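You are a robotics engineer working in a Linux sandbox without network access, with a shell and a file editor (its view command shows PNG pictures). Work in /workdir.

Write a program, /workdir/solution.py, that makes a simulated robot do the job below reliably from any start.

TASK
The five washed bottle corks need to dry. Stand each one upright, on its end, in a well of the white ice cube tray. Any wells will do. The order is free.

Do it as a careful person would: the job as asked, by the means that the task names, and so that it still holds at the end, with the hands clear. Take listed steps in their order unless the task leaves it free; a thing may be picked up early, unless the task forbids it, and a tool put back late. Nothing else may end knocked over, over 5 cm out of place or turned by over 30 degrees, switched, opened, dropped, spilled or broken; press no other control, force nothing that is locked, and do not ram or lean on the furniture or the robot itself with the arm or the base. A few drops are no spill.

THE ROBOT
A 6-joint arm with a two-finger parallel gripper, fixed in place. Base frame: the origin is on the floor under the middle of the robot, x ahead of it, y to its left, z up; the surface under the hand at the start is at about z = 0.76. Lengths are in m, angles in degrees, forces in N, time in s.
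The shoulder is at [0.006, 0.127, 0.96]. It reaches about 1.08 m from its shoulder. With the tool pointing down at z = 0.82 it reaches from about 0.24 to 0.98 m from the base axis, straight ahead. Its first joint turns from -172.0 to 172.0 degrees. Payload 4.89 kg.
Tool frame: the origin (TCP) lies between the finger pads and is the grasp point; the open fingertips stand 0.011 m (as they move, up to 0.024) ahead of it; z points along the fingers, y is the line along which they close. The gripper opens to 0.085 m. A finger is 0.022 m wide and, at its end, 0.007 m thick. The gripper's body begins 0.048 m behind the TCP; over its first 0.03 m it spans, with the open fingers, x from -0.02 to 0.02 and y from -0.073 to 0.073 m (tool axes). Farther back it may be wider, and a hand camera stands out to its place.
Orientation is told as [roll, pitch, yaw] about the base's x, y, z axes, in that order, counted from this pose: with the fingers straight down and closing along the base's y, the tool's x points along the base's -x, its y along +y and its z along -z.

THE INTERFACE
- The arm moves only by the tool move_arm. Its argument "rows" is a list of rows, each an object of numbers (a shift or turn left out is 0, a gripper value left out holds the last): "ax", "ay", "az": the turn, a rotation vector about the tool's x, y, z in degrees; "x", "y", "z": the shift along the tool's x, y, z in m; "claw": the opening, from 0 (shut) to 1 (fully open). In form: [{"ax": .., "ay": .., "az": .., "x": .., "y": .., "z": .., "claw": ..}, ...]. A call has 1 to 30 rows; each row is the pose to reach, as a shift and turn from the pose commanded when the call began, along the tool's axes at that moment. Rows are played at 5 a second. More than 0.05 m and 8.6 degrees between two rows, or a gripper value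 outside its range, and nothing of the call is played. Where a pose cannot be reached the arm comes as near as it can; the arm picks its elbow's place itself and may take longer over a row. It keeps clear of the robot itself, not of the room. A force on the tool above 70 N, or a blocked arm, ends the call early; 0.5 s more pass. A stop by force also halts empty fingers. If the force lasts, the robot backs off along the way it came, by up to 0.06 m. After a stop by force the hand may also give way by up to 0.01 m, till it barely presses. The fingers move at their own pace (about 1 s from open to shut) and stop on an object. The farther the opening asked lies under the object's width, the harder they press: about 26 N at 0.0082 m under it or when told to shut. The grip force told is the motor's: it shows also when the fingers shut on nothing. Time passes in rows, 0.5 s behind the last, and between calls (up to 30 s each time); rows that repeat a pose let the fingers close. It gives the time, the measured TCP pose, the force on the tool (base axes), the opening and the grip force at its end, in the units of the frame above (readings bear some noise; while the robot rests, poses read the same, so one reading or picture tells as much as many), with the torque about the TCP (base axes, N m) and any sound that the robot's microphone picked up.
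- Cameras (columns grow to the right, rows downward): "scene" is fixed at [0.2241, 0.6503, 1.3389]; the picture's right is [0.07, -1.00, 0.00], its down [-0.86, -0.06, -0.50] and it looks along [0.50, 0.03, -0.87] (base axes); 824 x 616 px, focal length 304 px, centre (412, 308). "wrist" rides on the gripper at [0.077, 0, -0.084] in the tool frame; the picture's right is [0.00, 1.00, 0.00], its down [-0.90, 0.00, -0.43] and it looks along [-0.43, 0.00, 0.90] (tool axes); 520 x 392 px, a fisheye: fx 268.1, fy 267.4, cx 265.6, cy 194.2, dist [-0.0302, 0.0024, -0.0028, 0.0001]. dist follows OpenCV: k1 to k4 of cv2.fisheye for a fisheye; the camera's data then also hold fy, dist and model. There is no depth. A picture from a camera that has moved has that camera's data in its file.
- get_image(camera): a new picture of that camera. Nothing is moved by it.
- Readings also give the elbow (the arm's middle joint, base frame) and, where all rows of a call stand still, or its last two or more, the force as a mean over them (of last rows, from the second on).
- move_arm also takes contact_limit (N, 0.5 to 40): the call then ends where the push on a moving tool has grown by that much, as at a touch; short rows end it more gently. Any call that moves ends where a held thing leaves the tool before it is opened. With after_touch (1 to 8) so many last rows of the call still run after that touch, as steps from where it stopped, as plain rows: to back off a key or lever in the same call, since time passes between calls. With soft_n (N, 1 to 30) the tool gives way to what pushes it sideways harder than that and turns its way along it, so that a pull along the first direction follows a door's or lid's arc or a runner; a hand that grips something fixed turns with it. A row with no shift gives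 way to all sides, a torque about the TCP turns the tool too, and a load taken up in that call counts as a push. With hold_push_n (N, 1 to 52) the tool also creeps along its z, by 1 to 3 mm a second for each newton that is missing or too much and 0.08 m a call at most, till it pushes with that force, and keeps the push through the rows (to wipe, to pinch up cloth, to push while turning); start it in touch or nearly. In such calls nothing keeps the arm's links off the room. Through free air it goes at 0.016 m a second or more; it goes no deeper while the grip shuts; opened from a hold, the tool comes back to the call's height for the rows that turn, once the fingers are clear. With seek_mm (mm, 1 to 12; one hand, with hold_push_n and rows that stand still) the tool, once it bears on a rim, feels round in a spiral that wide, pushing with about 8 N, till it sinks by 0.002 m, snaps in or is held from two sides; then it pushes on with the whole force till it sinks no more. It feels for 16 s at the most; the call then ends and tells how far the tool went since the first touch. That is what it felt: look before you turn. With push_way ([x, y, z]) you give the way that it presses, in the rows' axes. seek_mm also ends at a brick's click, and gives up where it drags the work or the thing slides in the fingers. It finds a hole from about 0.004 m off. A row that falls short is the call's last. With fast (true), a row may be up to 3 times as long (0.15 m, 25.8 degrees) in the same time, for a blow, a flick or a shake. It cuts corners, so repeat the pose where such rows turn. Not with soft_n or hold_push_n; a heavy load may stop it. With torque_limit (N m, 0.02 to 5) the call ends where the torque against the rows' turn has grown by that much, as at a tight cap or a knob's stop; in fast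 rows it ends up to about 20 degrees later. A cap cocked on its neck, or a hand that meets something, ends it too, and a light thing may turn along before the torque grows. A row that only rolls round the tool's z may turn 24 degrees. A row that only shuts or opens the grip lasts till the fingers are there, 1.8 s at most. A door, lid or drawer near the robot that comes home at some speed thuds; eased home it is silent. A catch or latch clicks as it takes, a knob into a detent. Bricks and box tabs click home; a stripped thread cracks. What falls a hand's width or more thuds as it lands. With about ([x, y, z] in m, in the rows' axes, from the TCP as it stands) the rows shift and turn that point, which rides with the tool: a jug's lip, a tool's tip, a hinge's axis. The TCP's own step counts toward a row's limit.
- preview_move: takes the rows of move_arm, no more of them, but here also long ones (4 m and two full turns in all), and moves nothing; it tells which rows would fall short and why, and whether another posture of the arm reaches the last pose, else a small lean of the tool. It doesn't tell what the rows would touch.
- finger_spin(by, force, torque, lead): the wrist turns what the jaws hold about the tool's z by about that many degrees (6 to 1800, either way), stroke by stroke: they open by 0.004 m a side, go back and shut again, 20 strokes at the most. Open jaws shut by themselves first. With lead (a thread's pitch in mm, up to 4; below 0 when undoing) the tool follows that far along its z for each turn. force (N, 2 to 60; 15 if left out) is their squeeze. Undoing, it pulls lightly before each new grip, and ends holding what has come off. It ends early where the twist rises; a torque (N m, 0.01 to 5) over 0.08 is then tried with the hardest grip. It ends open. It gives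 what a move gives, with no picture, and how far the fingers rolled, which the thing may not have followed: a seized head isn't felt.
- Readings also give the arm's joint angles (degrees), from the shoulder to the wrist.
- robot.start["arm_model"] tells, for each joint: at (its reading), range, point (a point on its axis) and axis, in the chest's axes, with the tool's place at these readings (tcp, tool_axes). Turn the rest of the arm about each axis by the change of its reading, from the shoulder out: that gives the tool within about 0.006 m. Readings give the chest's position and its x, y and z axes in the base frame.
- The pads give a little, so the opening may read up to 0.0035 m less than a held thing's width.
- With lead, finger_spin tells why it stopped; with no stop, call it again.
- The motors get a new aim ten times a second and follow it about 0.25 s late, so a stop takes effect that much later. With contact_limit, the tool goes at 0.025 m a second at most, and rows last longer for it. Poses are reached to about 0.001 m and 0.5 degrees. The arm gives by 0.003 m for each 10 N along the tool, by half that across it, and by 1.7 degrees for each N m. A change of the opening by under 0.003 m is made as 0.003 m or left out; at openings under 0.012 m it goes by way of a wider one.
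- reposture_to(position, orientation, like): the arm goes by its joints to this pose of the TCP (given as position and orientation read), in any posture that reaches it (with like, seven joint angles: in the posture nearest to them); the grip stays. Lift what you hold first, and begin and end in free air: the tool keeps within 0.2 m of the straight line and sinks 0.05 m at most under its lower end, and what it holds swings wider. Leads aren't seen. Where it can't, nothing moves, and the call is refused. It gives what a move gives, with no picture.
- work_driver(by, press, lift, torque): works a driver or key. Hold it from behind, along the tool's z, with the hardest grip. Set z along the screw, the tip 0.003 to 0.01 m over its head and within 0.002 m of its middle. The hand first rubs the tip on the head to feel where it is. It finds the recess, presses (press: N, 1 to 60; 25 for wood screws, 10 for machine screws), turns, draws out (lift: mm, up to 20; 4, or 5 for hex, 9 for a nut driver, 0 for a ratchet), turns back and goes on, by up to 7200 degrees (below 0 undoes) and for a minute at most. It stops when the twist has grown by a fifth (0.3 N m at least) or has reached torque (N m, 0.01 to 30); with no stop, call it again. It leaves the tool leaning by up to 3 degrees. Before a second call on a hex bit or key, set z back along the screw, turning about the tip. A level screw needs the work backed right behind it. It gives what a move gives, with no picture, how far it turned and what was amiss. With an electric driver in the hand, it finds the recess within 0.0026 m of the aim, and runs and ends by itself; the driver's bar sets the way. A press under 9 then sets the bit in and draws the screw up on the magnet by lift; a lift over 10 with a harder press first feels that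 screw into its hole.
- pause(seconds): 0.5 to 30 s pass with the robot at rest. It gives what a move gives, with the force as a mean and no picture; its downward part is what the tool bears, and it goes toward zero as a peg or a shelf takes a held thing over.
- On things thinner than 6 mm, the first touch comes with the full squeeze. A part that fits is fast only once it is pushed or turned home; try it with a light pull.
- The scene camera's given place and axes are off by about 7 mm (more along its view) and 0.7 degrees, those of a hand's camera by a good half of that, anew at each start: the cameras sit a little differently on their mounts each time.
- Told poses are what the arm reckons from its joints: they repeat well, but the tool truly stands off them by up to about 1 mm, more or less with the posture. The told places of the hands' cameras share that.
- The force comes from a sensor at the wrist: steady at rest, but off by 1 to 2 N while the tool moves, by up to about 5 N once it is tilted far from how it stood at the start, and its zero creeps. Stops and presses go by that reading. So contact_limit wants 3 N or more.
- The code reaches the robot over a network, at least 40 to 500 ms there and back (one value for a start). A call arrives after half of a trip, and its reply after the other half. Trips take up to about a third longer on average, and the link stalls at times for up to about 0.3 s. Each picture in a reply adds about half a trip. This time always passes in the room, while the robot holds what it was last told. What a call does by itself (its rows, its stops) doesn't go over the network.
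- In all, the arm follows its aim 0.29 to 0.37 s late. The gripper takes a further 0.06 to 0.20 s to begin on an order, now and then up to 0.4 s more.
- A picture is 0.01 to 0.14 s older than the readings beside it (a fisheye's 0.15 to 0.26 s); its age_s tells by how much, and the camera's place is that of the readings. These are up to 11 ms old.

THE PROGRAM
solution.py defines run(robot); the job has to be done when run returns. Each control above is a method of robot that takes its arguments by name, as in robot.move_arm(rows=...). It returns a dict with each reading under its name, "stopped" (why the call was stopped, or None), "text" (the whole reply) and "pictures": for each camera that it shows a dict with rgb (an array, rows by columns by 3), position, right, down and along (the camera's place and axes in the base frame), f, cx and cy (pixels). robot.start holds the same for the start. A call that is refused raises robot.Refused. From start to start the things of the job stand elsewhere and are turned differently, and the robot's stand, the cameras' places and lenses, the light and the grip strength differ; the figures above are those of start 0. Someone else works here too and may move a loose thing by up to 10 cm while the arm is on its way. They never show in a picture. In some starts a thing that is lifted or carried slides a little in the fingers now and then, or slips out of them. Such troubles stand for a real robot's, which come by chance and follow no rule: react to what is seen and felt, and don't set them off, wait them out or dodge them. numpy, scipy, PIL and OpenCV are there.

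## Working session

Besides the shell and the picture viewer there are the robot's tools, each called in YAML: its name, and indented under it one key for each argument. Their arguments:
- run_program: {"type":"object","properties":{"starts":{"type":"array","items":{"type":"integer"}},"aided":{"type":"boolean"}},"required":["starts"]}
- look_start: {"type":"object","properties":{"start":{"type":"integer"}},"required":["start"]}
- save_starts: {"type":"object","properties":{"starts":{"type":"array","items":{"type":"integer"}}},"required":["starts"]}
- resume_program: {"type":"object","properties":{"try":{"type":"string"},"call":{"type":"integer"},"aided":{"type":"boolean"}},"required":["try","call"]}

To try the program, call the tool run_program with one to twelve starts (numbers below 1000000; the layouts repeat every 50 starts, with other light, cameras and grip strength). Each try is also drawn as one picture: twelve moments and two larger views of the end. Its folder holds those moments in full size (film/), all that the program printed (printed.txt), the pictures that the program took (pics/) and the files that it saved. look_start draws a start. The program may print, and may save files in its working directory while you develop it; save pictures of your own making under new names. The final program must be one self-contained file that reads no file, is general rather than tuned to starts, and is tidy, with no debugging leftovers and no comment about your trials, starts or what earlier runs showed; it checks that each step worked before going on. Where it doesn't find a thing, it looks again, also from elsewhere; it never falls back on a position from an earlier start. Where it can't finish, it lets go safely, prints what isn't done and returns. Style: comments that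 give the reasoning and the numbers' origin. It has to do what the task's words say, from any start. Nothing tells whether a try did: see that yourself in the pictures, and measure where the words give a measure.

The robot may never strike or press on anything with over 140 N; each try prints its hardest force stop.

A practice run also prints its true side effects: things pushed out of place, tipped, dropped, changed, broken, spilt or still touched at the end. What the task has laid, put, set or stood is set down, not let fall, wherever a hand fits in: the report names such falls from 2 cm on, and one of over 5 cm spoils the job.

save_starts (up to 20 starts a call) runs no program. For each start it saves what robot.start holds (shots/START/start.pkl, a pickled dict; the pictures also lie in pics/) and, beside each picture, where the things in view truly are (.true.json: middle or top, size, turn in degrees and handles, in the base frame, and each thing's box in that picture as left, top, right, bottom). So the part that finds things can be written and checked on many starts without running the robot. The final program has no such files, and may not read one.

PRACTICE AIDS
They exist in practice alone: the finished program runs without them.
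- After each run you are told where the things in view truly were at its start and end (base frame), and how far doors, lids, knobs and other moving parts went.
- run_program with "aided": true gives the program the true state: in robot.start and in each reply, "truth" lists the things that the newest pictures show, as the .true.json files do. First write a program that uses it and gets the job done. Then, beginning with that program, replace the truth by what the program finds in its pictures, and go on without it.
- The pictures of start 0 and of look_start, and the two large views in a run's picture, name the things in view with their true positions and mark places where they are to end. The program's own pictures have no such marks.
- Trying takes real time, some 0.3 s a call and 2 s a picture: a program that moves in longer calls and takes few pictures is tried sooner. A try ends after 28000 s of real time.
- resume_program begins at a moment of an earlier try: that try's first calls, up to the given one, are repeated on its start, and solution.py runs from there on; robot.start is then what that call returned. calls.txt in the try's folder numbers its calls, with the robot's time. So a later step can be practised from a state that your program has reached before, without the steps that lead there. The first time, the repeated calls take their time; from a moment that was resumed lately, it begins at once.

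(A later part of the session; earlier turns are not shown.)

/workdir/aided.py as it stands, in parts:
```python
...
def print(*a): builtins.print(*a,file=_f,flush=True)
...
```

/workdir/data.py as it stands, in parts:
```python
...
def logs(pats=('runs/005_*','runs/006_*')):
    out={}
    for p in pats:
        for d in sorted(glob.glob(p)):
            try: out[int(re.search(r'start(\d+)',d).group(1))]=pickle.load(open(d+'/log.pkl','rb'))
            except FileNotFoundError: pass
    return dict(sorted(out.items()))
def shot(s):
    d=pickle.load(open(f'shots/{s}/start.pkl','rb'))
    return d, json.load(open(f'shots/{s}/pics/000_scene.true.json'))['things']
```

```bash
cd /workdir && cat vis.py && cat t1.py t3.py data.py
```

```text
import cv2, numpy as np
from scipy.optimize import least_squares
from scipy.spatial.transform import Rotation
TABLE=0.76; CORK_R=0.0111; CORK_H=0.040; UP=np.array([0,0,1.])
RIM=TABLE+.032
PAR=dict(eps=.02,chroma=2.,sig=.8,csig=1.2)
def unit(v): return v/(np.linalg.norm(v,axis=-1,keepdims=True)+1e-12)
def sample(image, px):
    flat=px.reshape(-1,2).astype(np.float32); n=len(flat)
    flat=np.pad(flat,((0,-n%1024),(0,0))).reshape(-1,1024,2)
    out=cv2.remap(image,flat,None,cv2.INTER_LINEAR)
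    return out.reshape((-1,)+image.shape[2:])[:n].reshape(px.shape[:-1]+image.shape[2:])
class View:
    def __init__(self,picture,mount=np.zeros(6)):
        self.picture=picture; self.fisheye=picture.get('model')=='fisheye'
        self.focal=np.array([picture['f'],picture.get('fy',picture['f'])]); self.centre=np.array([picture['cx'],picture['cy']])
        self.remount(mount)
        log=np.log(picture['rgb'].astype(np.float32)+10); r,g,b=np.moveaxis(log,2,0)
        self.log=log
        light=cv2.GaussianBlur((r+g+b)/3,(0,0),PAR['sig'])
        tint=cv2.GaussianBlur(np.dstack([r-g,g-b])*PAR['chroma'],(0,0),PAR['csig'])
        ch=np.dstack([light,tint]); gy,gx=np.gradient(ch,axis=(0,1))
        self.grad=np.dstack([gx[...,0],gy[...,0]])
        self.tensor=np.dstack([(gx*gx).sum(2),(gx*gy).sum(2),(gy*gy).sum(2)])
        xx,xy,yy=np.moveaxis(self.tensor,2,0)
        self.edges=np.dstack([xx-yy,2*xy])/(xx+yy+PAR['eps']**2)[...,None]
    def remount(self,mount):
        told=np.array([self.picture[k] for k in('right','down','along')])
        self.origin=np.array(self.picture['position'])+mount[:3]@told
        self.axes=Rotation.from_rotvec(mount[3:]).as_matrix()@told
    def project(self,points):
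        q=(points-self.origin)@self.axes.T
        if self.fisheye:
            r=np.hypot(q[...,0],q[...,1])+1e-9; a=np.arctan2(r,q[...,2]); k=self.picture['dist']; s=np.minimum(a*a,2)
            scale=a*(1+s*(k[0]+s*(k[1]+s*(k[2]+s*k[3]))))/r
        else: scale=1/np.maximum(q[...,2],1e-3)
        return self.centre+self.focal*q[...,:2]*scale[...,None]
    def on_plane(self,px,z):
        q=(px-self.centre)/self.focal
        if self.fisheye:
            r=np.linalg.norm(q,axis=-1,keepdims=True)+1e-9; a=r; k=self.picture['dist']
            for _ in range(4): s=a*a; a=r/(1+s*(k[0]+s*(k[1]+s*(k[2]+s*k[3]))))
            ray=np.concatenate([q/r*np.sin(a),np.cos(a)],-1)@self.axes
        else: ray=np.concatenate([q,np.ones_like(q[...,:1])],-1)@self.axes
        return self.origin+ray*(z-self.origin[2])/np.minimum(ray[...,2:],-1e-3)
    def trace(self,points,tangents):
        px=self.project(points); t=unit(self.project(points+1e-3*tangents)-px)
        return px,np.stack([-t[...,1],t[...,0]],-1)
    def support(self,points,tangents):
        px,n=self.trace(points,tangents); e=sample(self.edges,px)
        return e[...,0]*(n[...,0]**2-n[...,1]**2)+e[...,1]*2*n[...,0]*n[...,1]
def cork_outline(eye,middle,axis=UP):
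    sight=eye-middle
    axis=axis*np.where((sight*axis).sum(-1,keepdims=True)<0,-1,1)
    side=unit(np.cross(axis,sight)); front=np.cross(side,axis)
    a=np.r_[np.linspace(0,2*np.pi,16,endpoint=False),np.linspace(-1.1,1.1,6),np.repeat([-np.pi/2,np.pi/2],4)]
    h=np.r_[np.full(16,.5),np.full(6,-.5),np.tile([-.35,-.12,.12,.35],2)]*CORK_H
    ring=np.r_[np.ones(22),np.zeros(8)]
    F=np.stack([front,side,axis],-2)
    pts=np.c_[CORK_R*np.cos(a),CORK_R*np.sin(a),h]; tan=np.c_[-np.sin(a)*ring,np.cos(a)*ring,1-ring]
    return middle[...,None,:]+pts@F, tan@F
def cork_score(view,middle,axis=UP):
    s=view.support(*cork_outline(view.origin,middle,axis))
    return s

DIM=np.array([.0351,.0223,.01425,.019,.135,.0525])
def rectangle(cx,cy,hx,hy,nx,ny,inward):
    """Points, tangents with the bright side to the left."""
    pts=[];tan=[]
    for s in(-1,1):
        for t in np.linspace(-1,1,2*nx+1)[1::2]*(hx-.003): pts.append((cx+t,cy+s*hy)); tan.append((s*inward,0))
        for t in np.linspace(-1,1,2*ny+1)[1::2]*(hy-.003): pts.append((cx+s*hx,cy+t)); tan.append((0,-s*inward))
    return np.c_[pts,tan]
def tray_shape(D=DIM):
    return np.vstack([rectangle(i*D[0],j*D[1],D[2],D[3],3,4,1) for i in range(-3,4) for j in(-1,1)]+[rectangle(0,0,D[4]-.0,D[5],18,5,-1)*[1,1,1,1]])
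SHAPE=tray_shape()
def tray_outline(tray,shape=None):
    shape=SHAPE if shape is None else shape
    c,s=np.cos(tray[2]),np.sin(tray[2]); M=np.array([[c,s,0],[-s,c,0]])
    return np.array([tray[0],tray[1],RIM])+shape[:,:2]@M, shape[:,2:]@M
def tray_search(view,centre,half,cell=.003,count=3):
    g=np.arange(-half-.15,half+.15,cell); X,Y=np.meshgrid(centre[0]+g,centre[1]+g)
    px=view.project(np.dstack([X,Y,np.full_like(X,RIM)]))
    top=cv2.GaussianBlur(sample(view.log[...,2].copy(),px),(0,0),.8)
    gy,gx=np.gradient(top); n=np.sqrt(gx*gx+gy*gy+.03**2); F=np.dstack([gx/n,gy/n])
    k=int(.15/cell); best=np.full(np.array(X.shape)-2*k,-1.); ang=np.zeros_like(best)
    for a in np.radians(np.arange(0,180,3)):
        p,t=tray_outline((0,0,a)); T=np.zeros((2*k+1,2*k+1,2),np.float32); ij=np.rint(p[:,:2]/cell).astype(int)+k
        np.add.at(T,(ij[:,1],ij[:,0]),np.c_[-t[:,1],t[:,0]]/len(p))
        s=cv2.matchTemplate(F,T,cv2.TM_CCORR); ang[s>best]=a; best=np.maximum(best,s)
    out=[]
    X,Y=X[k:-k,k:-k],Y[k:-k,k:-k]
    for _ in range(count):
        i=np.unravel_index(best.argmax(),best.shape); out.append((best[i],np.array([X[i],Y[i],ang[i]])))
        best[np.hypot(X-X[i],Y-Y[i])<.15]=-1
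    return out
def rim_edges(view,tray,reach,shape=None):
    p,t=tray_outline(tray,shape); px,n=view.trace(p,t); n=-n
    off=np.arange(-reach,reach+.01,.25)
    g=(sample(view.grad,px[:,None]+off[:,None]*n[:,None])*n[:,None]).sum(-1)
    i=g.argmax(1); peak=g.max(1)
    w=np.clip(g-.6*peak[:,None],0,None)*(abs(off-off[i][:,None])<2); d=(w*off).sum(1)/(w.sum(1)+1e-9)
    good=(peak>.015)&(i>0)&(i<len(off)-1)
    return np.flatnonzero(good),(px+d[:,None]*n)[good],n[good]
import sys,time
from vis import *; from data import *
import vis
from scipy.ndimage import maximum_filter
def dense(v,z=TABLE+.02,step=2):
    h,w=v.log.shape[:2]
    px=np.stack(np.meshgrid(np.arange(0,w,step),np.arange(0,h,step)),-1).astype(float)
    P=v.on_plane(px,z); ok=(np.hypot(P[...,0]-.06,P[...,1])<1.15)&(np.hypot(P[...,0]-.06,P[...,1])>.22)
    if v.fisheye: ok&=np.linalg.norm(P-v.origin,axis=-1)<.65
    S=np.zeros(ok.shape); S[ok]=cork_score(v,P[ok]).mean(-1)
    pk=(S==maximum_filter(S,7))&(S>.2)
    out=[]
    for p in P[pk]:
        d=np.linalg.norm(p-v.origin)/v.focal[0]*.5
        G=p+d*np.stack(np.meshgrid(np.arange(-3,4),np.arange(-3,4),[0]),-1).reshape(-1,3)
        s=cork_score(v,G); i=s.mean(-1).argmax(); out.append((G[i],s[i]))
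    return out
if __name__=='__main__':
    pos=[];neg=[];miss=0;t0=time.time();n=0
    for s,L in logs().items():
        for i,(tag,c,T,r) in enumerate(L):
            if tag!='survey' or i not in (1,3): continue
            v=View(c); D=dense(v); n+=1
            K=[np.array(k['centre']) for k in T if k['name']=='cork']
            for p,sc in D:
                d=min(np.linalg.norm(p-k) for k in K)
                if d>.035: neg.append((sc.mean(),s,i,p.round(3),v.project(p).round()))
            for k in K:
                uv=v.project(k)
                if 60<uv[0]<460 and 25<uv[1]<215:
                    pos.append((max([sc.mean() for p,sc in D if np.linalg.norm(p-k)<.02]+[0]),s,i,uv.round()))
    print((time.time()-t0)/n,len(pos))
    pos.sort(key=lambda x:x[0]); neg.sort(key=lambda x:-x[0])
    print(np.percentile([p[0] for p in pos],[0,5,25,50,90]).round(2))
    for p in pos[:5]: print(p)
    for p in neg[:10]: print(p)
import time,pickle
from vis import *; from data import *
import vis
PRIOR=np.array([.005,.005,.008,.01,.01,.01])
def solve(views,obs,tray,mount,D=None):
    def res(x):
        sh=tray_shape(x[9:]) if D is not None else None
        p,_=tray_outline(x[:3],sh); out=[x[3:9]/PRIOR]
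        for v,(i,px,n) in zip(views,obs):
            v.remount(x[3:9]); out.append(((v.project(p[i])-px)*n).sum(1))
        return np.concatenate(out)
    x0=np.r_[tray,mount] if D is None else np.r_[tray,mount,D]
    r=least_squares(res,x0,loss='soft_l1',f_scale=.5,x_scale=.001); res(r.x)
    return r.x,r.fun[6:]
def lock(v,guess):
    sc,tray=tray_search(v,guess,.06,cell=.002,count=1)[0]
    tray[2]=guess[2]+(tray[2]-guess[2]+np.pi/2)%np.pi-np.pi/2
    x=np.r_[tray,np.zeros(6)]
    for reach in(5,3,2):
        o=rim_edges(v,x[:3],reach); x,f=solve([v],[o],x[:3],x[3:])
    return sc,o,x,f
if __name__=='__main__':
  M={}
  for s,L in logs().items():
    t=[k for k in L[5][2] if 'tray' in k['name']][0]; true=np.r_[t['centre'][:2],np.radians(t['yaw'])]
    V=[View(c) for tag,c,T,r in L if tag=='calib']; O=[];info=[]
    for v in V:
        sc,o,x,f=lock(v,true); O.append(o); info.append('%.2f/%d/%.2f'%(sc,len(f),np.median(abs(f))))
    x,f=solve(V,O,true,np.zeros(6),DIM); M[s]=x
    print(s,' '.join(info),'tray',((x[:3]-true)*[1e3,1e3,57.3]).round(1),'m',(x[3:6]*1e3).round(1),np.degrees(x[6:9]).round(1),'D',(x[9:]*1e3).round(2),'%.2f'%np.median(abs(f)))
  print(np.median([x[9:] for x in M.values()],0))
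import pickle, glob, re, json, numpy as np
def logs(pats=('runs/005_*','runs/006_*')):
    out={}
    for p in pats:
        for d in sorted(glob.glob(p)):
            try: out[int(re.search(r'start(\d+)',d).group(1))]=pickle.load(open(d+'/log.pkl','rb'))
            except FileNotFoundError: pass
    return dict(sorted(out.items()))
def shot(s):
    d=pickle.load(open(f'shots/{s}/start.pkl','rb'))
    return d, json.load(open(f'shots/{s}/pics/000_scene.true.json'))['things']
```

```bash
cd /workdir && ls runs | head -60 && cat > mont.py <<'EOF'
import numpy as np, cv2
def mont(ims,cols,path,scale=1):
    h=max(i.shape[0] for i in ims); w=max(i.shape[1] for i in ims)
    rows=-(-len(ims)//cols); M=np.zeros((rows*h,cols*w,3),np.uint8)
    for k,i in enumerate(ims): M[k//cols*h:k//cols*h+i.shape[0],k%cols*w:k%cols*w+i.shape[1]]=i
    if scale!=1: M=cv2.resize(M,None,fx=scale,fy=scale,interpolation=cv2.INTER_AREA if scale<1 else cv2.INTER_CUBIC)
    cv2.imwrite(path,M[...,::-1])
EOF
python -c "
from data import *; from mont import *
L=logs(('runs/006_*',))[9]
print([t[0] for t in L])
mont([L[i][1]['rgb'] for i in (1,3,5,9,10,11,12,13,len(L)-1)],3,'my/a.png')
"
```

```text
003_start0
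004_start0
005_start1
005_start2
005_start3
005_start4
005_start5
005_start7
006_start10
006_start11
006_start12
006_start13
006_start14
006_start15
006_start16
006_start17
006_start2
006_start6
006_start8
006_start9
007_start11
007_start12
007_start22
007_start29
007_start36
007_start6
['survey', 'survey', 'survey', 'survey', 'survey', 'calib', 'calib', 'calib', 'calib', 'look', 'look', 'held', 'over', 'placed', 'look', 'look', 'held', 'over', 'placed', 'look', 'look', 'held', 'over', 'placed', 'look', 'look', 'look', 'look', 'held', 'over', 'placed', 'look', 'look', 'held', 'over', 'placed']
```

View /workdir/my/a.png

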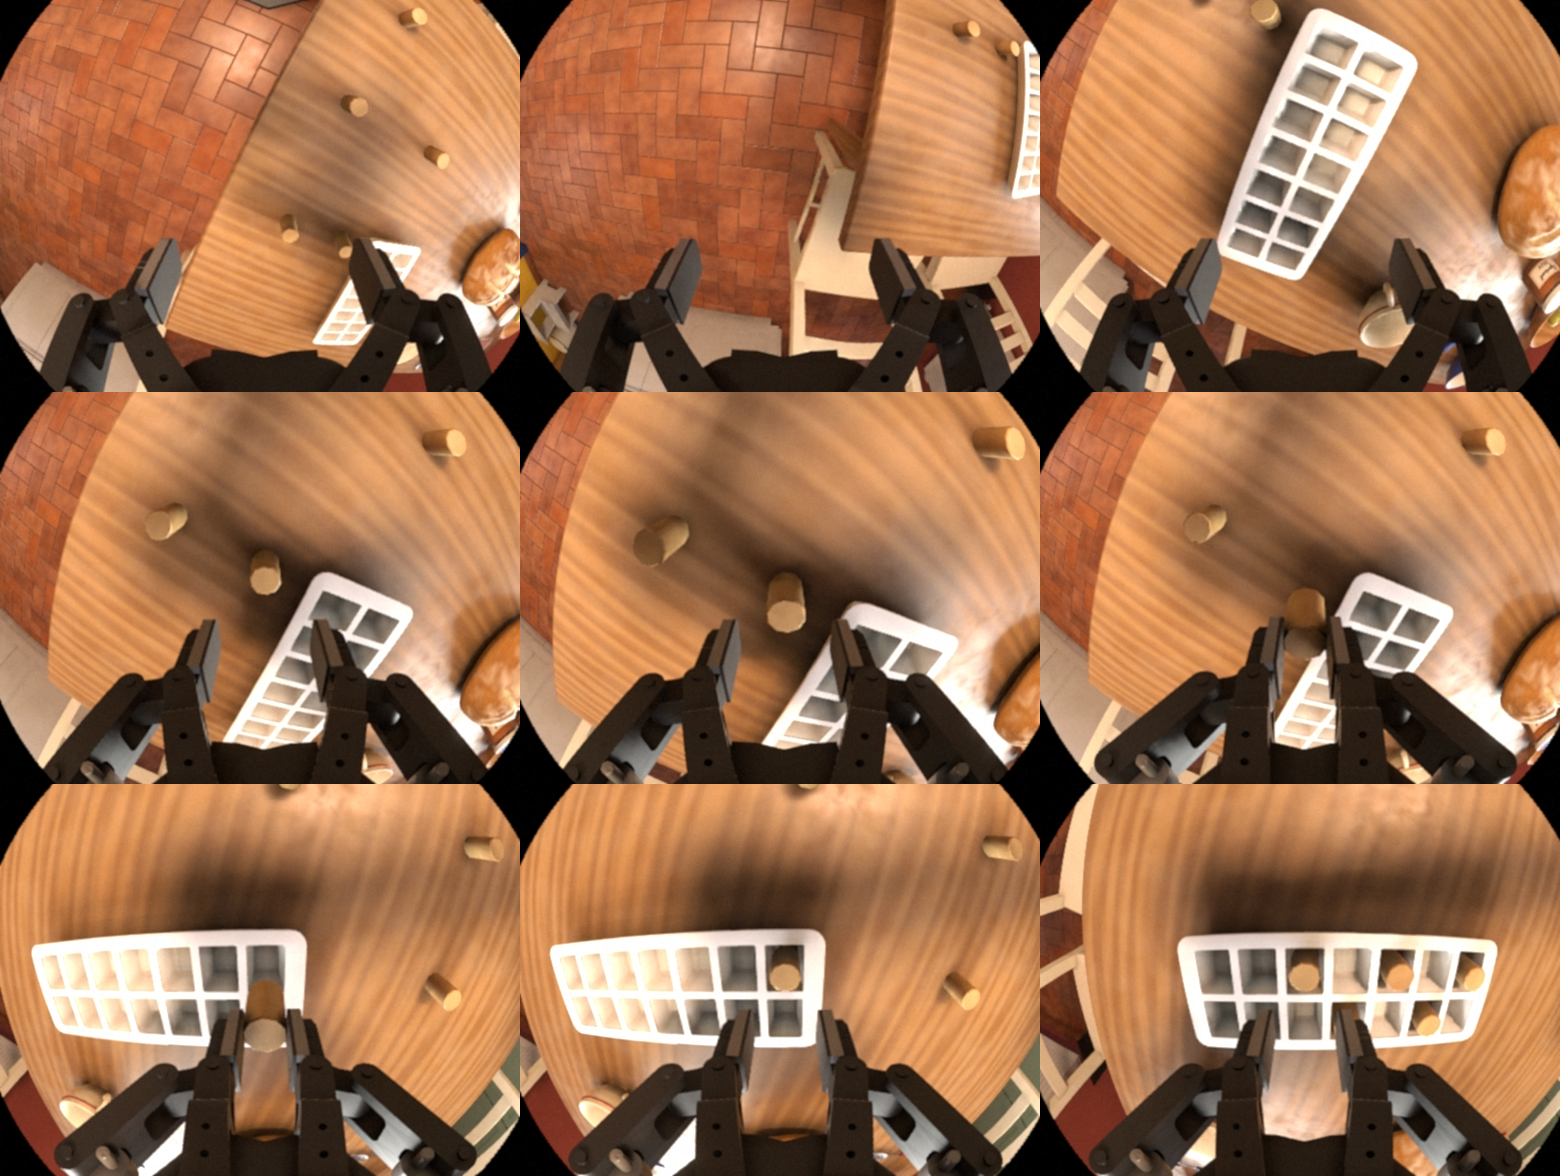

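```bash
cd /workdir && python -c "
from data import *; from mont import *
LL=logs(('runs/007_*',))
for s,L in LL.items(): print(s,[t[0] for t in L])
L=LL[29]
ims=[L[i][1]['rgb'] for i in range(len(L))][:12]
mont(ims,4,'my/a.png')
mont([np.dstack([i[...,2]]*3) for i in ims],4,'my/b.png')
"
```

```text
6 ['calib', 'calib', 'calib', 'calib', 'offset', 'offset', 'offset', 'offset', 'offset', 'offset', 'offset']
11 ['calib', 'calib', 'calib', 'calib']
12 ['calib', 'calib', 'calib', 'calib', 'lying', 'lying', 'lying', 'lying', 'lying', 'lying']
22 ['calib', 'calib', 'calib', 'calib', 'lying', 'lying', 'lying', 'lying', 'lying', 'lying']
29 ['calib', 'calib', 'calib', 'calib', 'lying', 'lying', 'lying', 'lying', 'lying', 'lying', 'lying', 'lying', 'lying']
36 ['calib', 'calib', 'calib', 'calib', 'lying', 'lying', 'lying']
```

View /workdir/my/a.png

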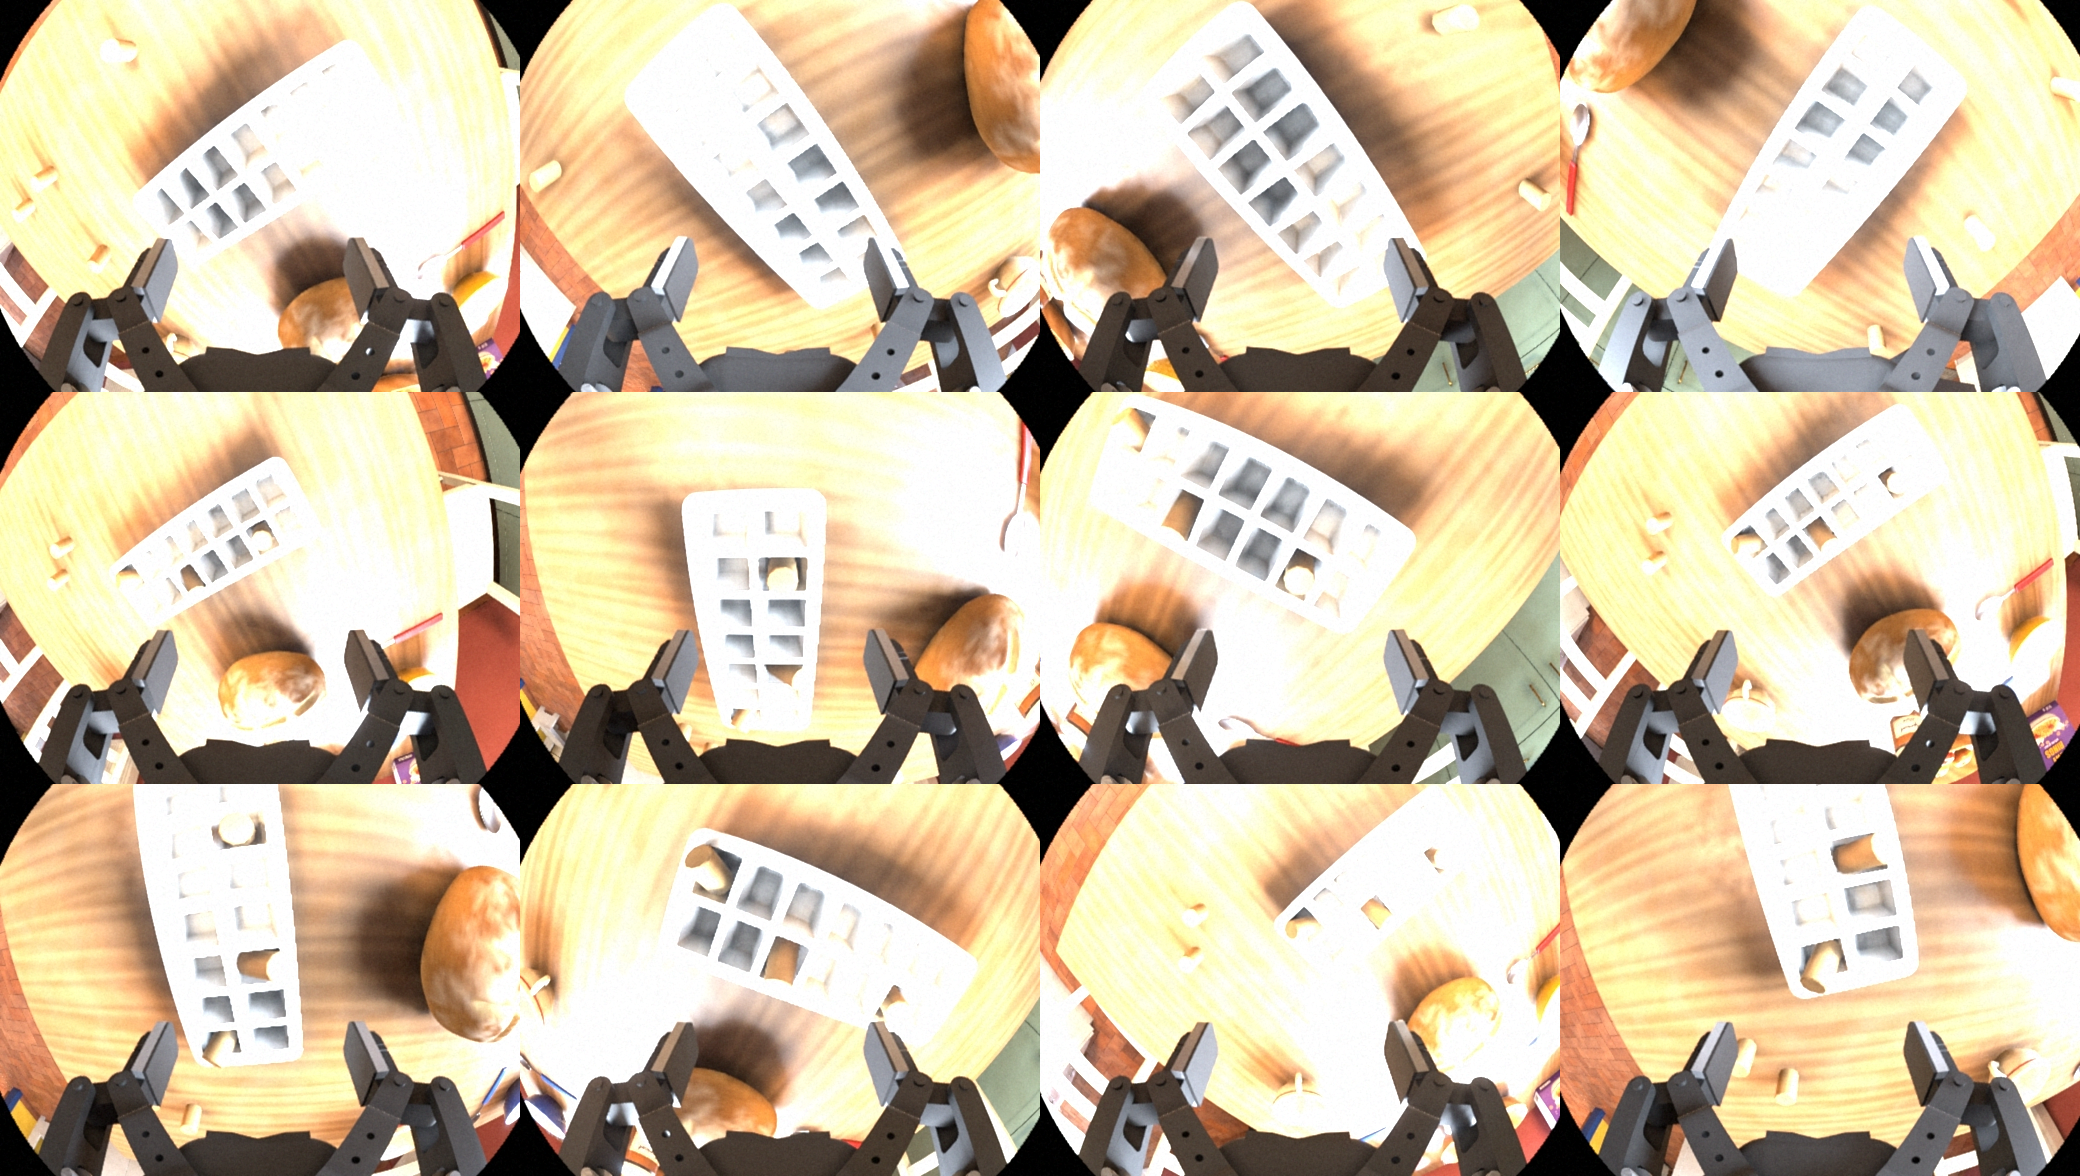

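View /workdir/my/b.png

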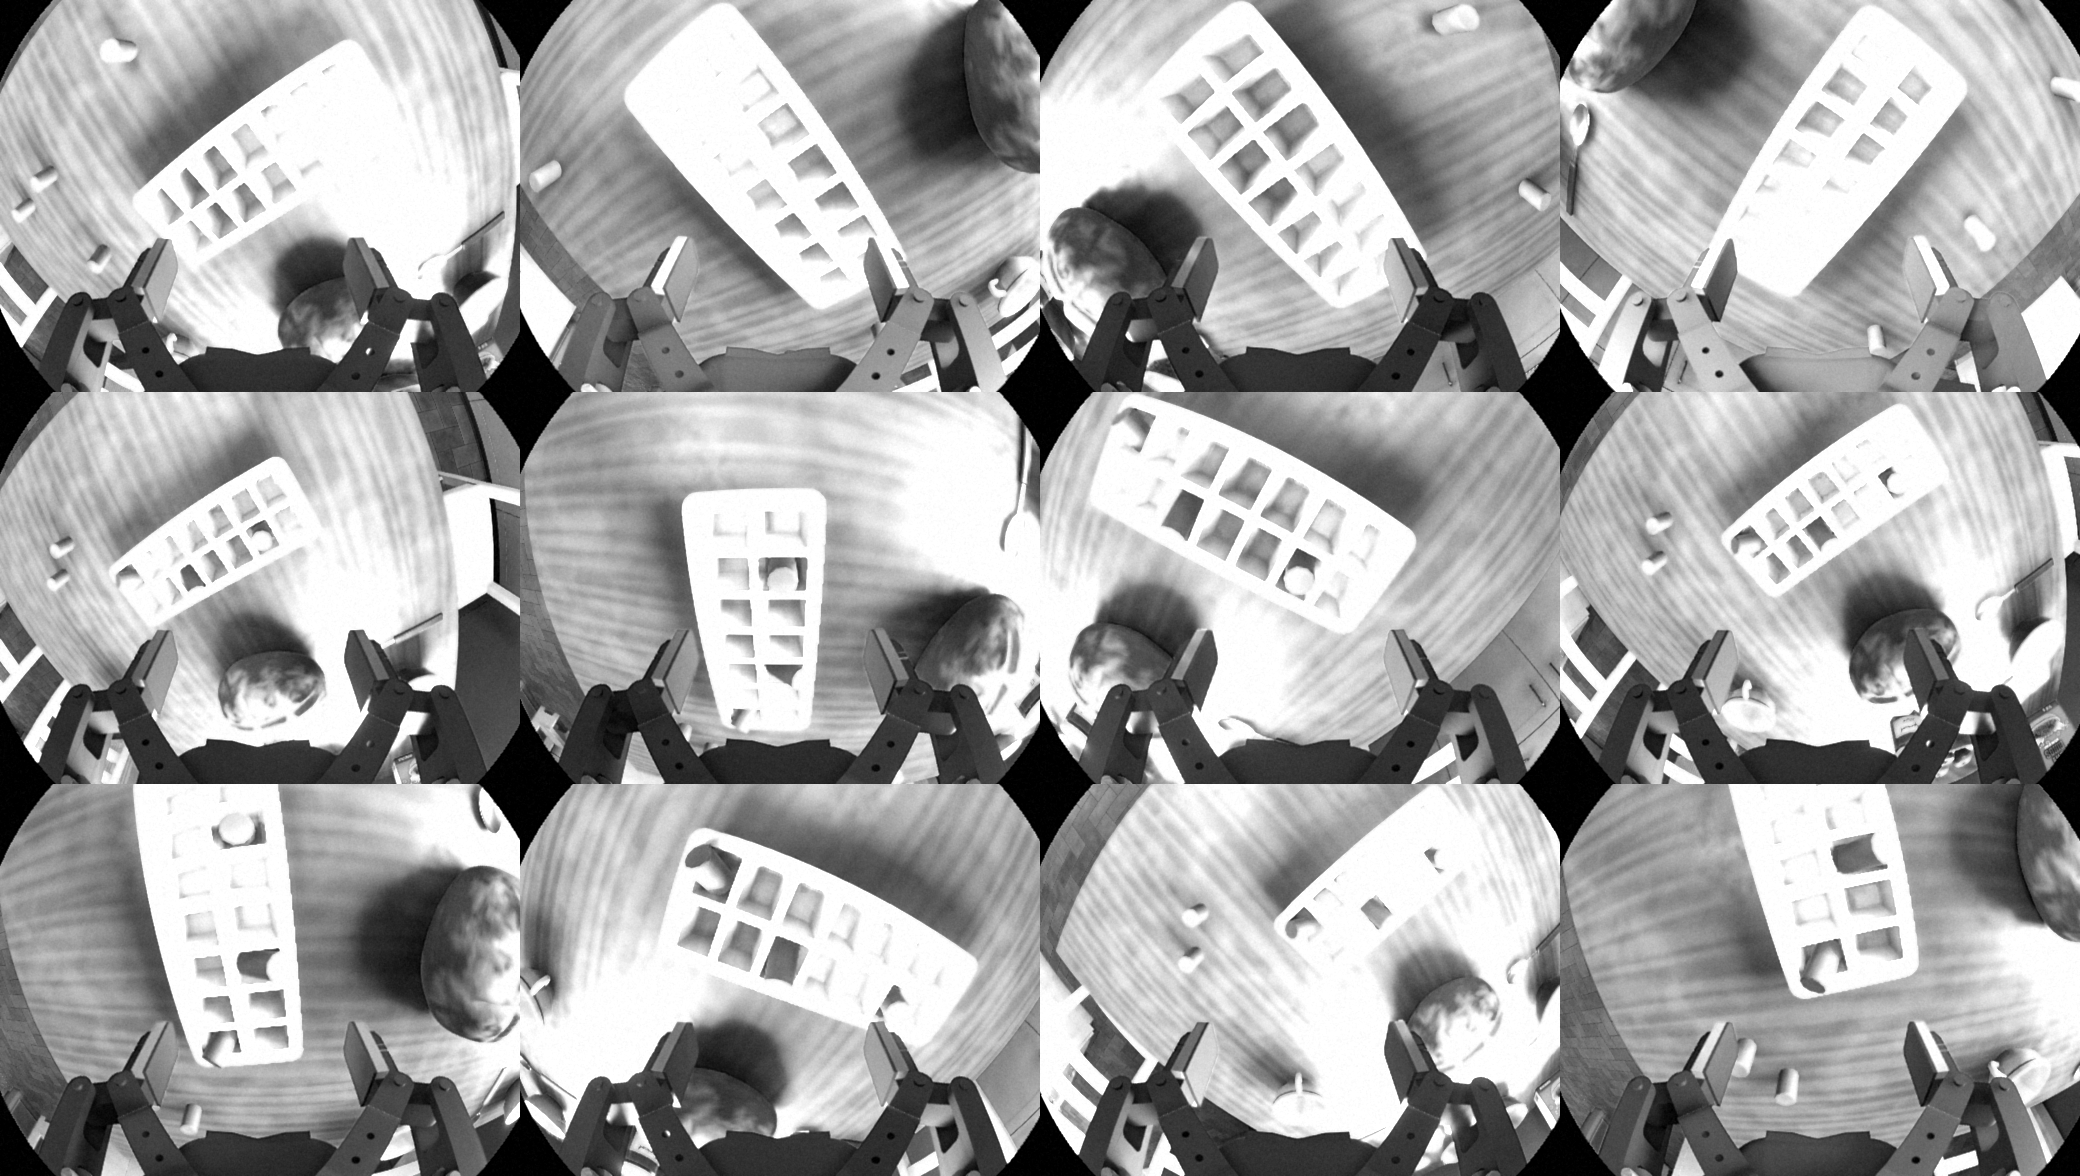

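```bash
cd /workdir && cat > p1.py <<'EOF'
"""Stand five bottle corks upright in the wells of an ice cube tray."""
from collections import namedtuple

import cv2
import numpy as np
from scipy.ndimage import maximum_filter
from scipy.optimize import least_squares
from scipy.spatial.transform import Rotation

UP = np.array([0.0, 0.0, 1.0])
TABLE = 0.76
CORK_R, CORK_H = 0.0111, 0.040
RIM, WELL_FLOOR = TABLE + 0.032, TABLE + 0.004
TRAY_HALF = np.array([0.135, 0.0525])
WELL_HALF = np.array([0.0141, 0.0187])
WELLS = np.array([(0.0351 * i, 0.0222 * j) for i in range(-3, 4) for j in (-1, 1)])
J1_AXIS = np.array([0.06, 0.0])
Cork = namedtuple("Cork", "middle axis score")

def unit(v):
    return v / (np.linalg.norm(v, axis=-1, keepdims=True) + 1e-12)

def sample(image, px):
    flat = px.reshape(-1, 2).astype(np.float32)
    padded = np.pad(flat, ((0, -len(flat) % 1024), (0, 0))).reshape(-1, 1024, 2)
    values = cv2.remap(image, padded, None, cv2.INTER_LINEAR)
    return values.reshape((-1,) + image.shape[2:])[:len(flat)].reshape(px.shape[:-1] + image.shape[2:])

class View:
    def __init__(self, picture, mount=np.zeros(6)):
        self.picture = picture
        self.fisheye = picture.get("model") == "fisheye"
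        self.focal = np.array([picture["f"], picture.get("fy", picture["f"])])
        self.centre = np.array([picture["cx"], picture["cy"]])
        self.remount(mount)
        red, green, self.blue = np.log(np.moveaxis(picture["rgb"], 2, 0).astype(np.float32) + 10)
        light = cv2.GaussianBlur((red + green + self.blue) / 3, (0, 0), 0.8)
        self.tint = cv2.GaussianBlur(np.dstack([red - green, green - self.blue]), (0, 0), 1.2)
        gy, gx = np.gradient(np.dstack([light, 2 * self.tint]), axis=(0, 1))
        xx, xy, yy = (gx * gx).sum(2), (gx * gy).sum(2), (gy * gy).sum(2)
        self.edges = np.dstack([xx - yy, 2 * xy]) / (xx + yy + 0.02 ** 2)[..., None]
        self.strong = np.dstack([xx - yy, 2 * xy]) / (xx + yy + 0.08 ** 2)[..., None]
        self.slope = np.dstack(np.gradient(cv2.GaussianBlur(self.blue, (0, 0), 0.8))[::-1])

    def remount(self, mount):
        told = np.array([self.picture[k] for k in ("right", "down", "along")])
        self.origin = np.array(self.picture["position"]) + mount[:3] @ told
        self.axes = Rotation.from_rotvec(mount[3:]).as_matrix() @ told

    def _stretch(self, angle):
        return np.polyval([*self.picture["dist"][::-1], 1], np.minimum(angle * angle, 2))

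    def project(self, points):
        q = (points - self.origin) @ self.axes.T
        if self.fisheye:
            r = np.hypot(q[..., 0], q[..., 1]) + 1e-9
            angle = np.arctan2(r, q[..., 2])
            scale = angle * self._stretch(angle) / r
        else:
            scale = 1 / np.maximum(q[..., 2], 1e-3)
        return self.centre + self.focal * q[..., :2] * scale[..., None]

    def on_plane(self, px, z):
        q = (px - self.centre) / self.focal
        ray = np.concatenate([q, np.ones_like(q[..., :1])], -1)
        if self.fisheye:
            angle = r = np.linalg.norm(q, axis=-1, keepdims=True) + 1e-9
            for _ in range(4):
                angle = r / self._stretch(angle)
            ray = np.concatenate([q / r * np.sin(angle), np.cos(angle)], -1)
        ray = ray @ self.axes
        return self.origin + ray * (z - self.origin[2]) / np.minimum(ray[..., 2:], -1e-3)

    def trace(self, points, tangents):
        px = self.project(points)
        t = unit(self.project(points + 1e-3 * tangents) - px)
        return px, np.stack([t[..., 1], -t[..., 0]], -1)

    def support(self, points, tangents, field=None):
        px, n = self.trace(points, tangents)
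        e = sample(self.edges if field is None else field, px)
        return e[..., 0] * (n[..., 0] ** 2 - n[..., 1] ** 2) + e[..., 1] * 2 * n[..., 0] * n[..., 1]

def rectangle(centre, half, counts, sense):
    rows = []
    for s in (-1, 1):
        along_x, along_y = (np.linspace(-1, 1, 2 * n + 1)[1::2] * (h - 0.003) for n, h in zip(counts, half))
        rows += [(t, s * half[1], s * sense, 0) for t in along_x]
        rows += [(s * half[0], t, 0, -s * sense) for t in along_y]
    return np.array(rows) + [*centre, 0, 0]

RIM_EDGES = np.vstack([rectangle(w, WELL_HALF, (3, 4), 1) for w in WELLS] + [rectangle((0, 0), TRAY_HALF, (18, 5), -1)])

class Tray(namedtuple("Tray", "x y turn")):
    @property
    def axes(self):
        c, s = np.cos(self.turn), np.sin(self.turn)
        return np.array([[c, s, 0], [-s, c, 0]])
    def place(self, local, z):
        return np.array([self.x, self.y, z]) + local @ self.axes
    def local(self, points):
        return (points - [self.x, self.y, 0]) @ self.axes.T
    def outline(self):
        return self.place(RIM_EDGES[:, :2], RIM), RIM_EDGES[:, 2:] @ self.axes

def search_tray(view, centre, half, cell, z=RIM):
    margin = int(0.15 / cell)
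    steps = np.arange(-int(half / cell) - margin, int(half / cell) + margin + 1) * cell
    xs, ys = np.meshgrid(centre[0] + steps, centre[1] + steps)
    plan = cv2.GaussianBlur(sample(view.blue, view.project(np.dstack([xs, ys, np.full_like(xs, z)]))), (0, 0), 0.8)
    slope = np.dstack(np.gradient(plan)[::-1])
    slope /= np.sqrt((slope ** 2).sum(2, keepdims=True) + 0.03 ** 2)
    best = (-1, None)
    for turn in np.radians(np.arange(0, 180, 3)):
        points, tangents = Tray(0, 0, turn).outline()
        cells = np.rint(points[:, :2] / cell).astype(int) + margin
        pattern = np.zeros((2 * margin + 1, 2 * margin + 1, 2), np.float32)
        np.add.at(pattern, (cells[:, 1], cells[:, 0]), np.c_[-tangents[:, 1], tangents[:, 0]] / len(points))
        _, score, _, (i, j) = cv2.minMaxLoc(cv2.matchTemplate(slope, pattern, cv2.TM_CCORR))
        if score > best[0]:
            best = (score, Tray(xs[0, i + margin], ys[j + margin, 0], turn))
    return best

def rim_edges(view, tray, reach):
    px, normals = view.trace(*tray.outline())
    offsets = np.arange(-reach, reach + 0.01, 0.25)
    slope = (sample(view.slope, px[:, None] + offsets[:, None] * normals[:, None]) * normals[:, None]).sum(-1)
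    at, peak = offsets[slope.argmax(1)], slope.max(1)
    weight = np.clip(slope - 0.6 * peak[:, None], 0, None) * (abs(offsets - at[:, None]) < 2)
    shift = (weight * offsets).sum(1) / (weight.sum(1) + 1e-9)
    good = (peak > 0.015) & (abs(at) < reach)
    return good, (px + shift[:, None] * normals)[good], normals[good]

MOUNT_SPREAD = np.array([0.005, 0.005, 0.008, 0.01, 0.01, 0.01])
def adjust(views, edges, tray, mount, spread):
    def misfit(x):
        points, _ = Tray(*x[:3]).outline()
        parts = [(x[3:9] - mount) / spread, x[9:]]
        for view, (good, px, normals) in zip(views, edges):
            view.remount(x[3:9])
            parts.append(((view.project(points[good]) - px) * normals).sum(1) - x[9])
        return np.concatenate(parts)
    x = least_squares(misfit, np.r_[tray, mount, 0], loss="soft_l1", f_scale=0.5, x_scale=[0.001] * 9 + [1]).x
    return Tray(*x[:3]), x[3:9], np.mean(abs(misfit(x)[7:]) < 1) * sum(e[0].mean() for e in edges) / len(edges)

def lock_tray(picture, tray, mount, spread):
    view = View(picture, mount)
    for reach in (6, 4, 2.5, 2.5):
        edges = rim_edges(view, tray, reach)
        tray, _, share = adjust([view], [edges], tray, mount, spread)
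    return tray, view, edges, share

def cork_outline(eye, middle, axis):
    sight = eye - middle
    axis = axis * np.where((sight * axis).sum(-1, keepdims=True) < 0, -1, 1)
    side = unit(np.cross(axis, sight))
    frame = np.stack([np.cross(side, axis), side, axis], -2)
    angle = np.r_[np.linspace(0, 2 * np.pi, 16, endpoint=False), np.linspace(-1.1, 1.1, 6), np.repeat([-np.pi / 2, np.pi / 2], 4)]
    height = np.r_[np.full(16, 0.5), np.full(6, -0.5), np.tile([-0.35, -0.12, 0.12, 0.35], 2)] * CORK_H
    round_ = np.r_[np.ones(22), np.zeros(8)]
    points = np.c_[CORK_R * np.cos(angle), CORK_R * np.sin(angle), height]
    tangents = np.c_[-np.sin(angle) * round_, np.cos(angle) * round_, 1 - round_]
    return middle[..., None, :] + points @ frame, tangents @ frame

def cork_score(view, middle, axis=UP, field=None):
    return view.support(*cork_outline(view.origin, middle, axis), field).mean(-1)

def climb(score, start, spread, count=400, rounds=6):
    rng = np.random.default_rng(0)
    best = np.array(start, float)
    for spread in np.outer(0.55 ** np.arange(rounds), spread):
        tries = np.vstack([best, best + spread * rng.uniform(-1, 1, (count, len(best)))])
        best = tries[score(tries).argmax()]
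    return best
EOF
cat > u1.py <<'EOF'
import time,pickle,sys
from p1 import *; from data import *
M={}
LL={**logs(),**{100+s:L for s,L in logs(('runs/007_*',)).items()}}
for s,L in LL.items():
    C=[(c,T) for tag,c,T,r in L if tag=='calib']
    t=[k for k in C[0][1] if 'tray' in k['name']][0]; true=np.r_[t['centre'][:2],np.radians(t['yaw'])]
    V=[];E=[];info=[];t0=time.time(); mount=np.zeros(6)
    for c,T in C:
        v=View(c)
        sc,tray=max((search_tray(v,true[:2]+.02,.06,.002,RIM+dz) for dz in(-.012,0,.012)),key=lambda r:r[0])
        tray=tray._replace(turn=true[2]+(tray.turn-true[2]+np.pi/2)%np.pi-np.pi/2)
        tray,v,e,sh=lock_tray(c,tray,np.zeros(6),MOUNT_SPREAD); V.append(v);E.append(e); info.append('%.2f/%.2f'%(sc,sh))
    tray,mount,sh=adjust(V,E,tray,np.zeros(6),MOUNT_SPREAD); M[s]=mount
    print(s,' '.join(info),'tray',((np.array(tray)-true)*[1e3,1e3,57.3]).round(1),'m',(mount[:3]*1e3).round(1),np.degrees(mount[3:]).round(1),'%.2f'%sh,'%.1fs'%(time.time()-t0))
pickle.dump(M,open('my/mounts.pkl','wb'))
EOF
python u1.py
```

```text
1 0.97/0.95 0.74/0.69 0.85/0.81 0.75/0.68 tray [ 0.6 -0.3 -0.3] m [ 1.6  0.4 -1.4] [-0.1 -0.   0. ] 0.78 2.2s
2 0.93/0.89 0.75/0.74 0.86/0.86 0.78/0.79 tray [-0.5  0.3 -0.6] m [ -0.3   1.3 -11.2] [ 0.6  0.  -0.1] 0.81 2.2s
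3 0.98/0.99 0.86/0.38 0.93/0.89 0.86/0.34 tray [ 1.4  0.3 -0.6] m [-5.7 -6.4  8.4] [-0.1 -0.2 -0.1] 0.66 2.2s
4 0.95/0.98 0.81/0.77 0.87/0.82 0.72/0.73 tray [0.4 0.3 0.3] m [ 1.4  3.4 -3. ] [ 0.2 -0.   0. ] 0.82 2.2s
5 0.98/0.98 0.83/0.38 0.92/0.88 0.83/0.78 tray [ 1.3 -0.7 -0.2] m [-4.  -2.8 10.7] [-0.2 -0.4  0. ] 0.76 2.2s
6 0.96/0.99 0.82/0.81 0.93/0.89 0.86/0.83 tray [-0.1  0.3 -0.7] m [-6.2  2.9  0.8] [ 0.6 -0.1 -0.1] 0.88 2.1s
7 0.98/0.97 0.76/0.79 0.93/0.94 0.86/0.85 tray [ 0.7  0.7 -0.6] m [-3.9  0.  -2.4] [-0.   0.1 -0.1] 0.89 2.1s
8 0.98/0.91 0.72/0.75 0.92/0.92 0.89/0.81 tray [ 1.   0.  -0.3] m [3.9 2.7 1.5] [-0.4 -0.3 -0.1] 0.85 2.2s
9 0.92/0.91 0.67/0.74 0.82/0.93 0.85/0.80 tray [0.3 0.1 0.7] m [ 0.2 -0.4 -5.8] [-0.  -0.   0.1] 0.84 2.2s
10 0.97/0.99 0.72/0.76 0.87/0.92 0.78/0.82 tray [0.7 0.1 0.4] m [ 1.7 -0.3 -2.8] [-0.4 -0.1  0.2] 0.87 2.2s
11 0.93/0.99 0.88/0.79 0.88/0.88 0.78/0.80 tray [ 0.3 -0.2  0.4] m [-2.8 -0.4  4.4] [-0.2 -0.2 -0.1] 0.86 2.1s
12 0.95/0.99 0.90/0.80 0.94/0.91 0.82/0.79 tray [ 1.4  0.5 -0.5] m [ 2.4  2.  -5.6] [ 0.6  0.4 -0. ] 0.87 2.2s
13 0.91/0.88 0.82/0.74 0.82/0.86 0.86/0.81 tray [-0.3  0.  -0.2] m [ 2.6  4.9 -0.6] [ 0.1 -0.2 -0.1] 0.82 2.1s
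14 0.97/0.95 0.76/0.69 0.87/0.83 0.72/0.72 tray [ 0.6  0.  -0.2] m [4.8 0.9 2.1] [ 0.  -0.2 -0.2] 0.80 2.1s
15 0.92/0.98 0.62/0.73 0.84/0.89 0.81/0.76 tray [ 0.3 -0.5 -0.3] m [-2.4  2.8 -3. ] [ 0.5 -0.  -0.1] 0.83 2.2s
16 0.94/0.87 0.73/0.72 0.85/0.85 0.84/0.79 tray [-0.6  0.7 -0.1] m [-3.2 -1.3 -1.7] [-0.3  0.  -0.1] 0.80 2.1s
17 0.91/0.96 0.86/0.94 0.74/0.74 0.71/0.72 tray [0.2 0.4 0.1] m [-2.2 -2.1  4.9] [-0.3  0.1  0. ] 0.84 2.2s
106 0.96/0.99 0.82/0.81 0.92/0.88 0.86/0.83 tray [-0.1  0.4 -0.8] m [-6.5  3.   0.8] [ 0.6 -0.1 -0.2] 0.88 2.2s
111 0.93/0.99 0.88/0.78 0.90/0.88 0.79/0.80 tray [ 0.2 -0.2  0.6] m [-3.  -0.3  4.4] [-0.2 -0.3  0.2] 0.86 2.2s
112 0.95/0.99 0.90/0.80 0.92/0.88 0.80/0.77 tray [ 1.3  0.5 -0.3] m [ 2.1  1.6 -5.5] [0.6 0.3 0.1] 0.86 2.2s
122 0.90/0.91 0.79/0.76 0.87/0.86 0.81/0.81 tray [-0.2 -0.2  0.3] m [-0.2  2.2 -0.1] [-0.1 -0.1 -0.2] 0.83 2.1s
129 0.40/0.45 0.34/0.42 0.56/0.57 0.31/0.34 tray [0.5 0.2 0.5] m [ 2.6 -0.9 -7.4] [ 0.2 -0.3 -0.1] 0.44 2.1s
136 0.93/0.93 0.75/0.75 0.94/0.84 0.80/0.76 tray [-0.8  0.7  0.3] m [3.4 2.5 3.5] [ 0.2 -0.4  0. ] 0.82 2.1s
```

```bash
cd /workdir && cat > u2.py <<'EOF'
import time,pickle,sys
from p1 import *; from data import *
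M=pickle.load(open('my/mounts.pkl','rb'))
E={0:[],1:[],2:[]}
for s,L in logs().items():
    for i,(tag,c,T,r) in enumerate(L):
        if tag!='look': continue
        v=View(c,M[s]); K=[np.array(k['centre']) for k in T if k['name']=='cork' and abs(k['centre'][2]-.78)<.002]
        R=Rotation.from_euler('xyz',r['orientation'],degrees=True).as_matrix()@np.diag([-1,1,-1])
        tip=np.array(r['position'])+.024*R[:,2]
        k=min(K,key=lambda k:np.linalg.norm((k-tip)[:2]))
        if np.linalg.norm((k-tip)[:2])>.02: continue
        for m,F in enumerate((v.edges,v.strong,(v.edges+v.strong)/2)):
            b=climb(lambda x:cork_score(v,x,UP,F),k+[.004,-.003,0],[.015,.015,0])
            E[m].append((*((b-k)@R*1e3)[:2],cork_score(v,b,UP,F),tip[2],s,i))
for m,e in E.items():
    e=np.array(e)
    for lo in (0,1):
        f=e[(e[:,3]<.84)==lo]
        print(m,lo,len(f),'mean',f[:,:2].mean(0).round(2),'sd',f[:,:2].std(0).round(2),'max',abs(f[:,:2]).max(0).round(1),'score',np.percentile(f[:,2],[0,5,50]).round(2), f[f[:,2].argmin(),4:])
EOF
python u2.py
python - <<'EOF'
import sys; sys.path.insert(0,'/workdir')
import os; os.chdir('/workdir')
from data import *
d,T=shot(3); print([(t['name']) for t in T])
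EOF
```

```text
0 0 98 mean [-0.32  0.1 ] sd [0.78 0.8 ] max [1.8 2.6] score [0.7  0.75 0.82] [15. 14.]
0 1 88 mean [-0.19  0.12] sd [0.7  0.78] max [1.7 1.9] score [0.67 0.71 0.81] [10. 25.]
1 0 98 mean [-0.18  0.07] sd [0.65 0.7 ] max [1.6 2.3] score [0.46 0.5  0.62] [15. 14.]
1 1 88 mean [-0.22  0.05] sd [0.66 0.7 ] max [1.7 1.7] score [0.45 0.47 0.59] [10. 30.]
2 0 98 mean [-0.24  0.09] sd [0.7  0.73] max [1.5 2.5] score [0.58 0.63 0.71] [15. 14.]
2 1 88 mean [-0.19  0.08] sd [0.66 0.72] max [1.7 1.7] score [0.56 0.58 0.7 ] [10. 30.]
['cork', 'ice cube tray', 'cork', 'cork', 'cork', 'cork']
```

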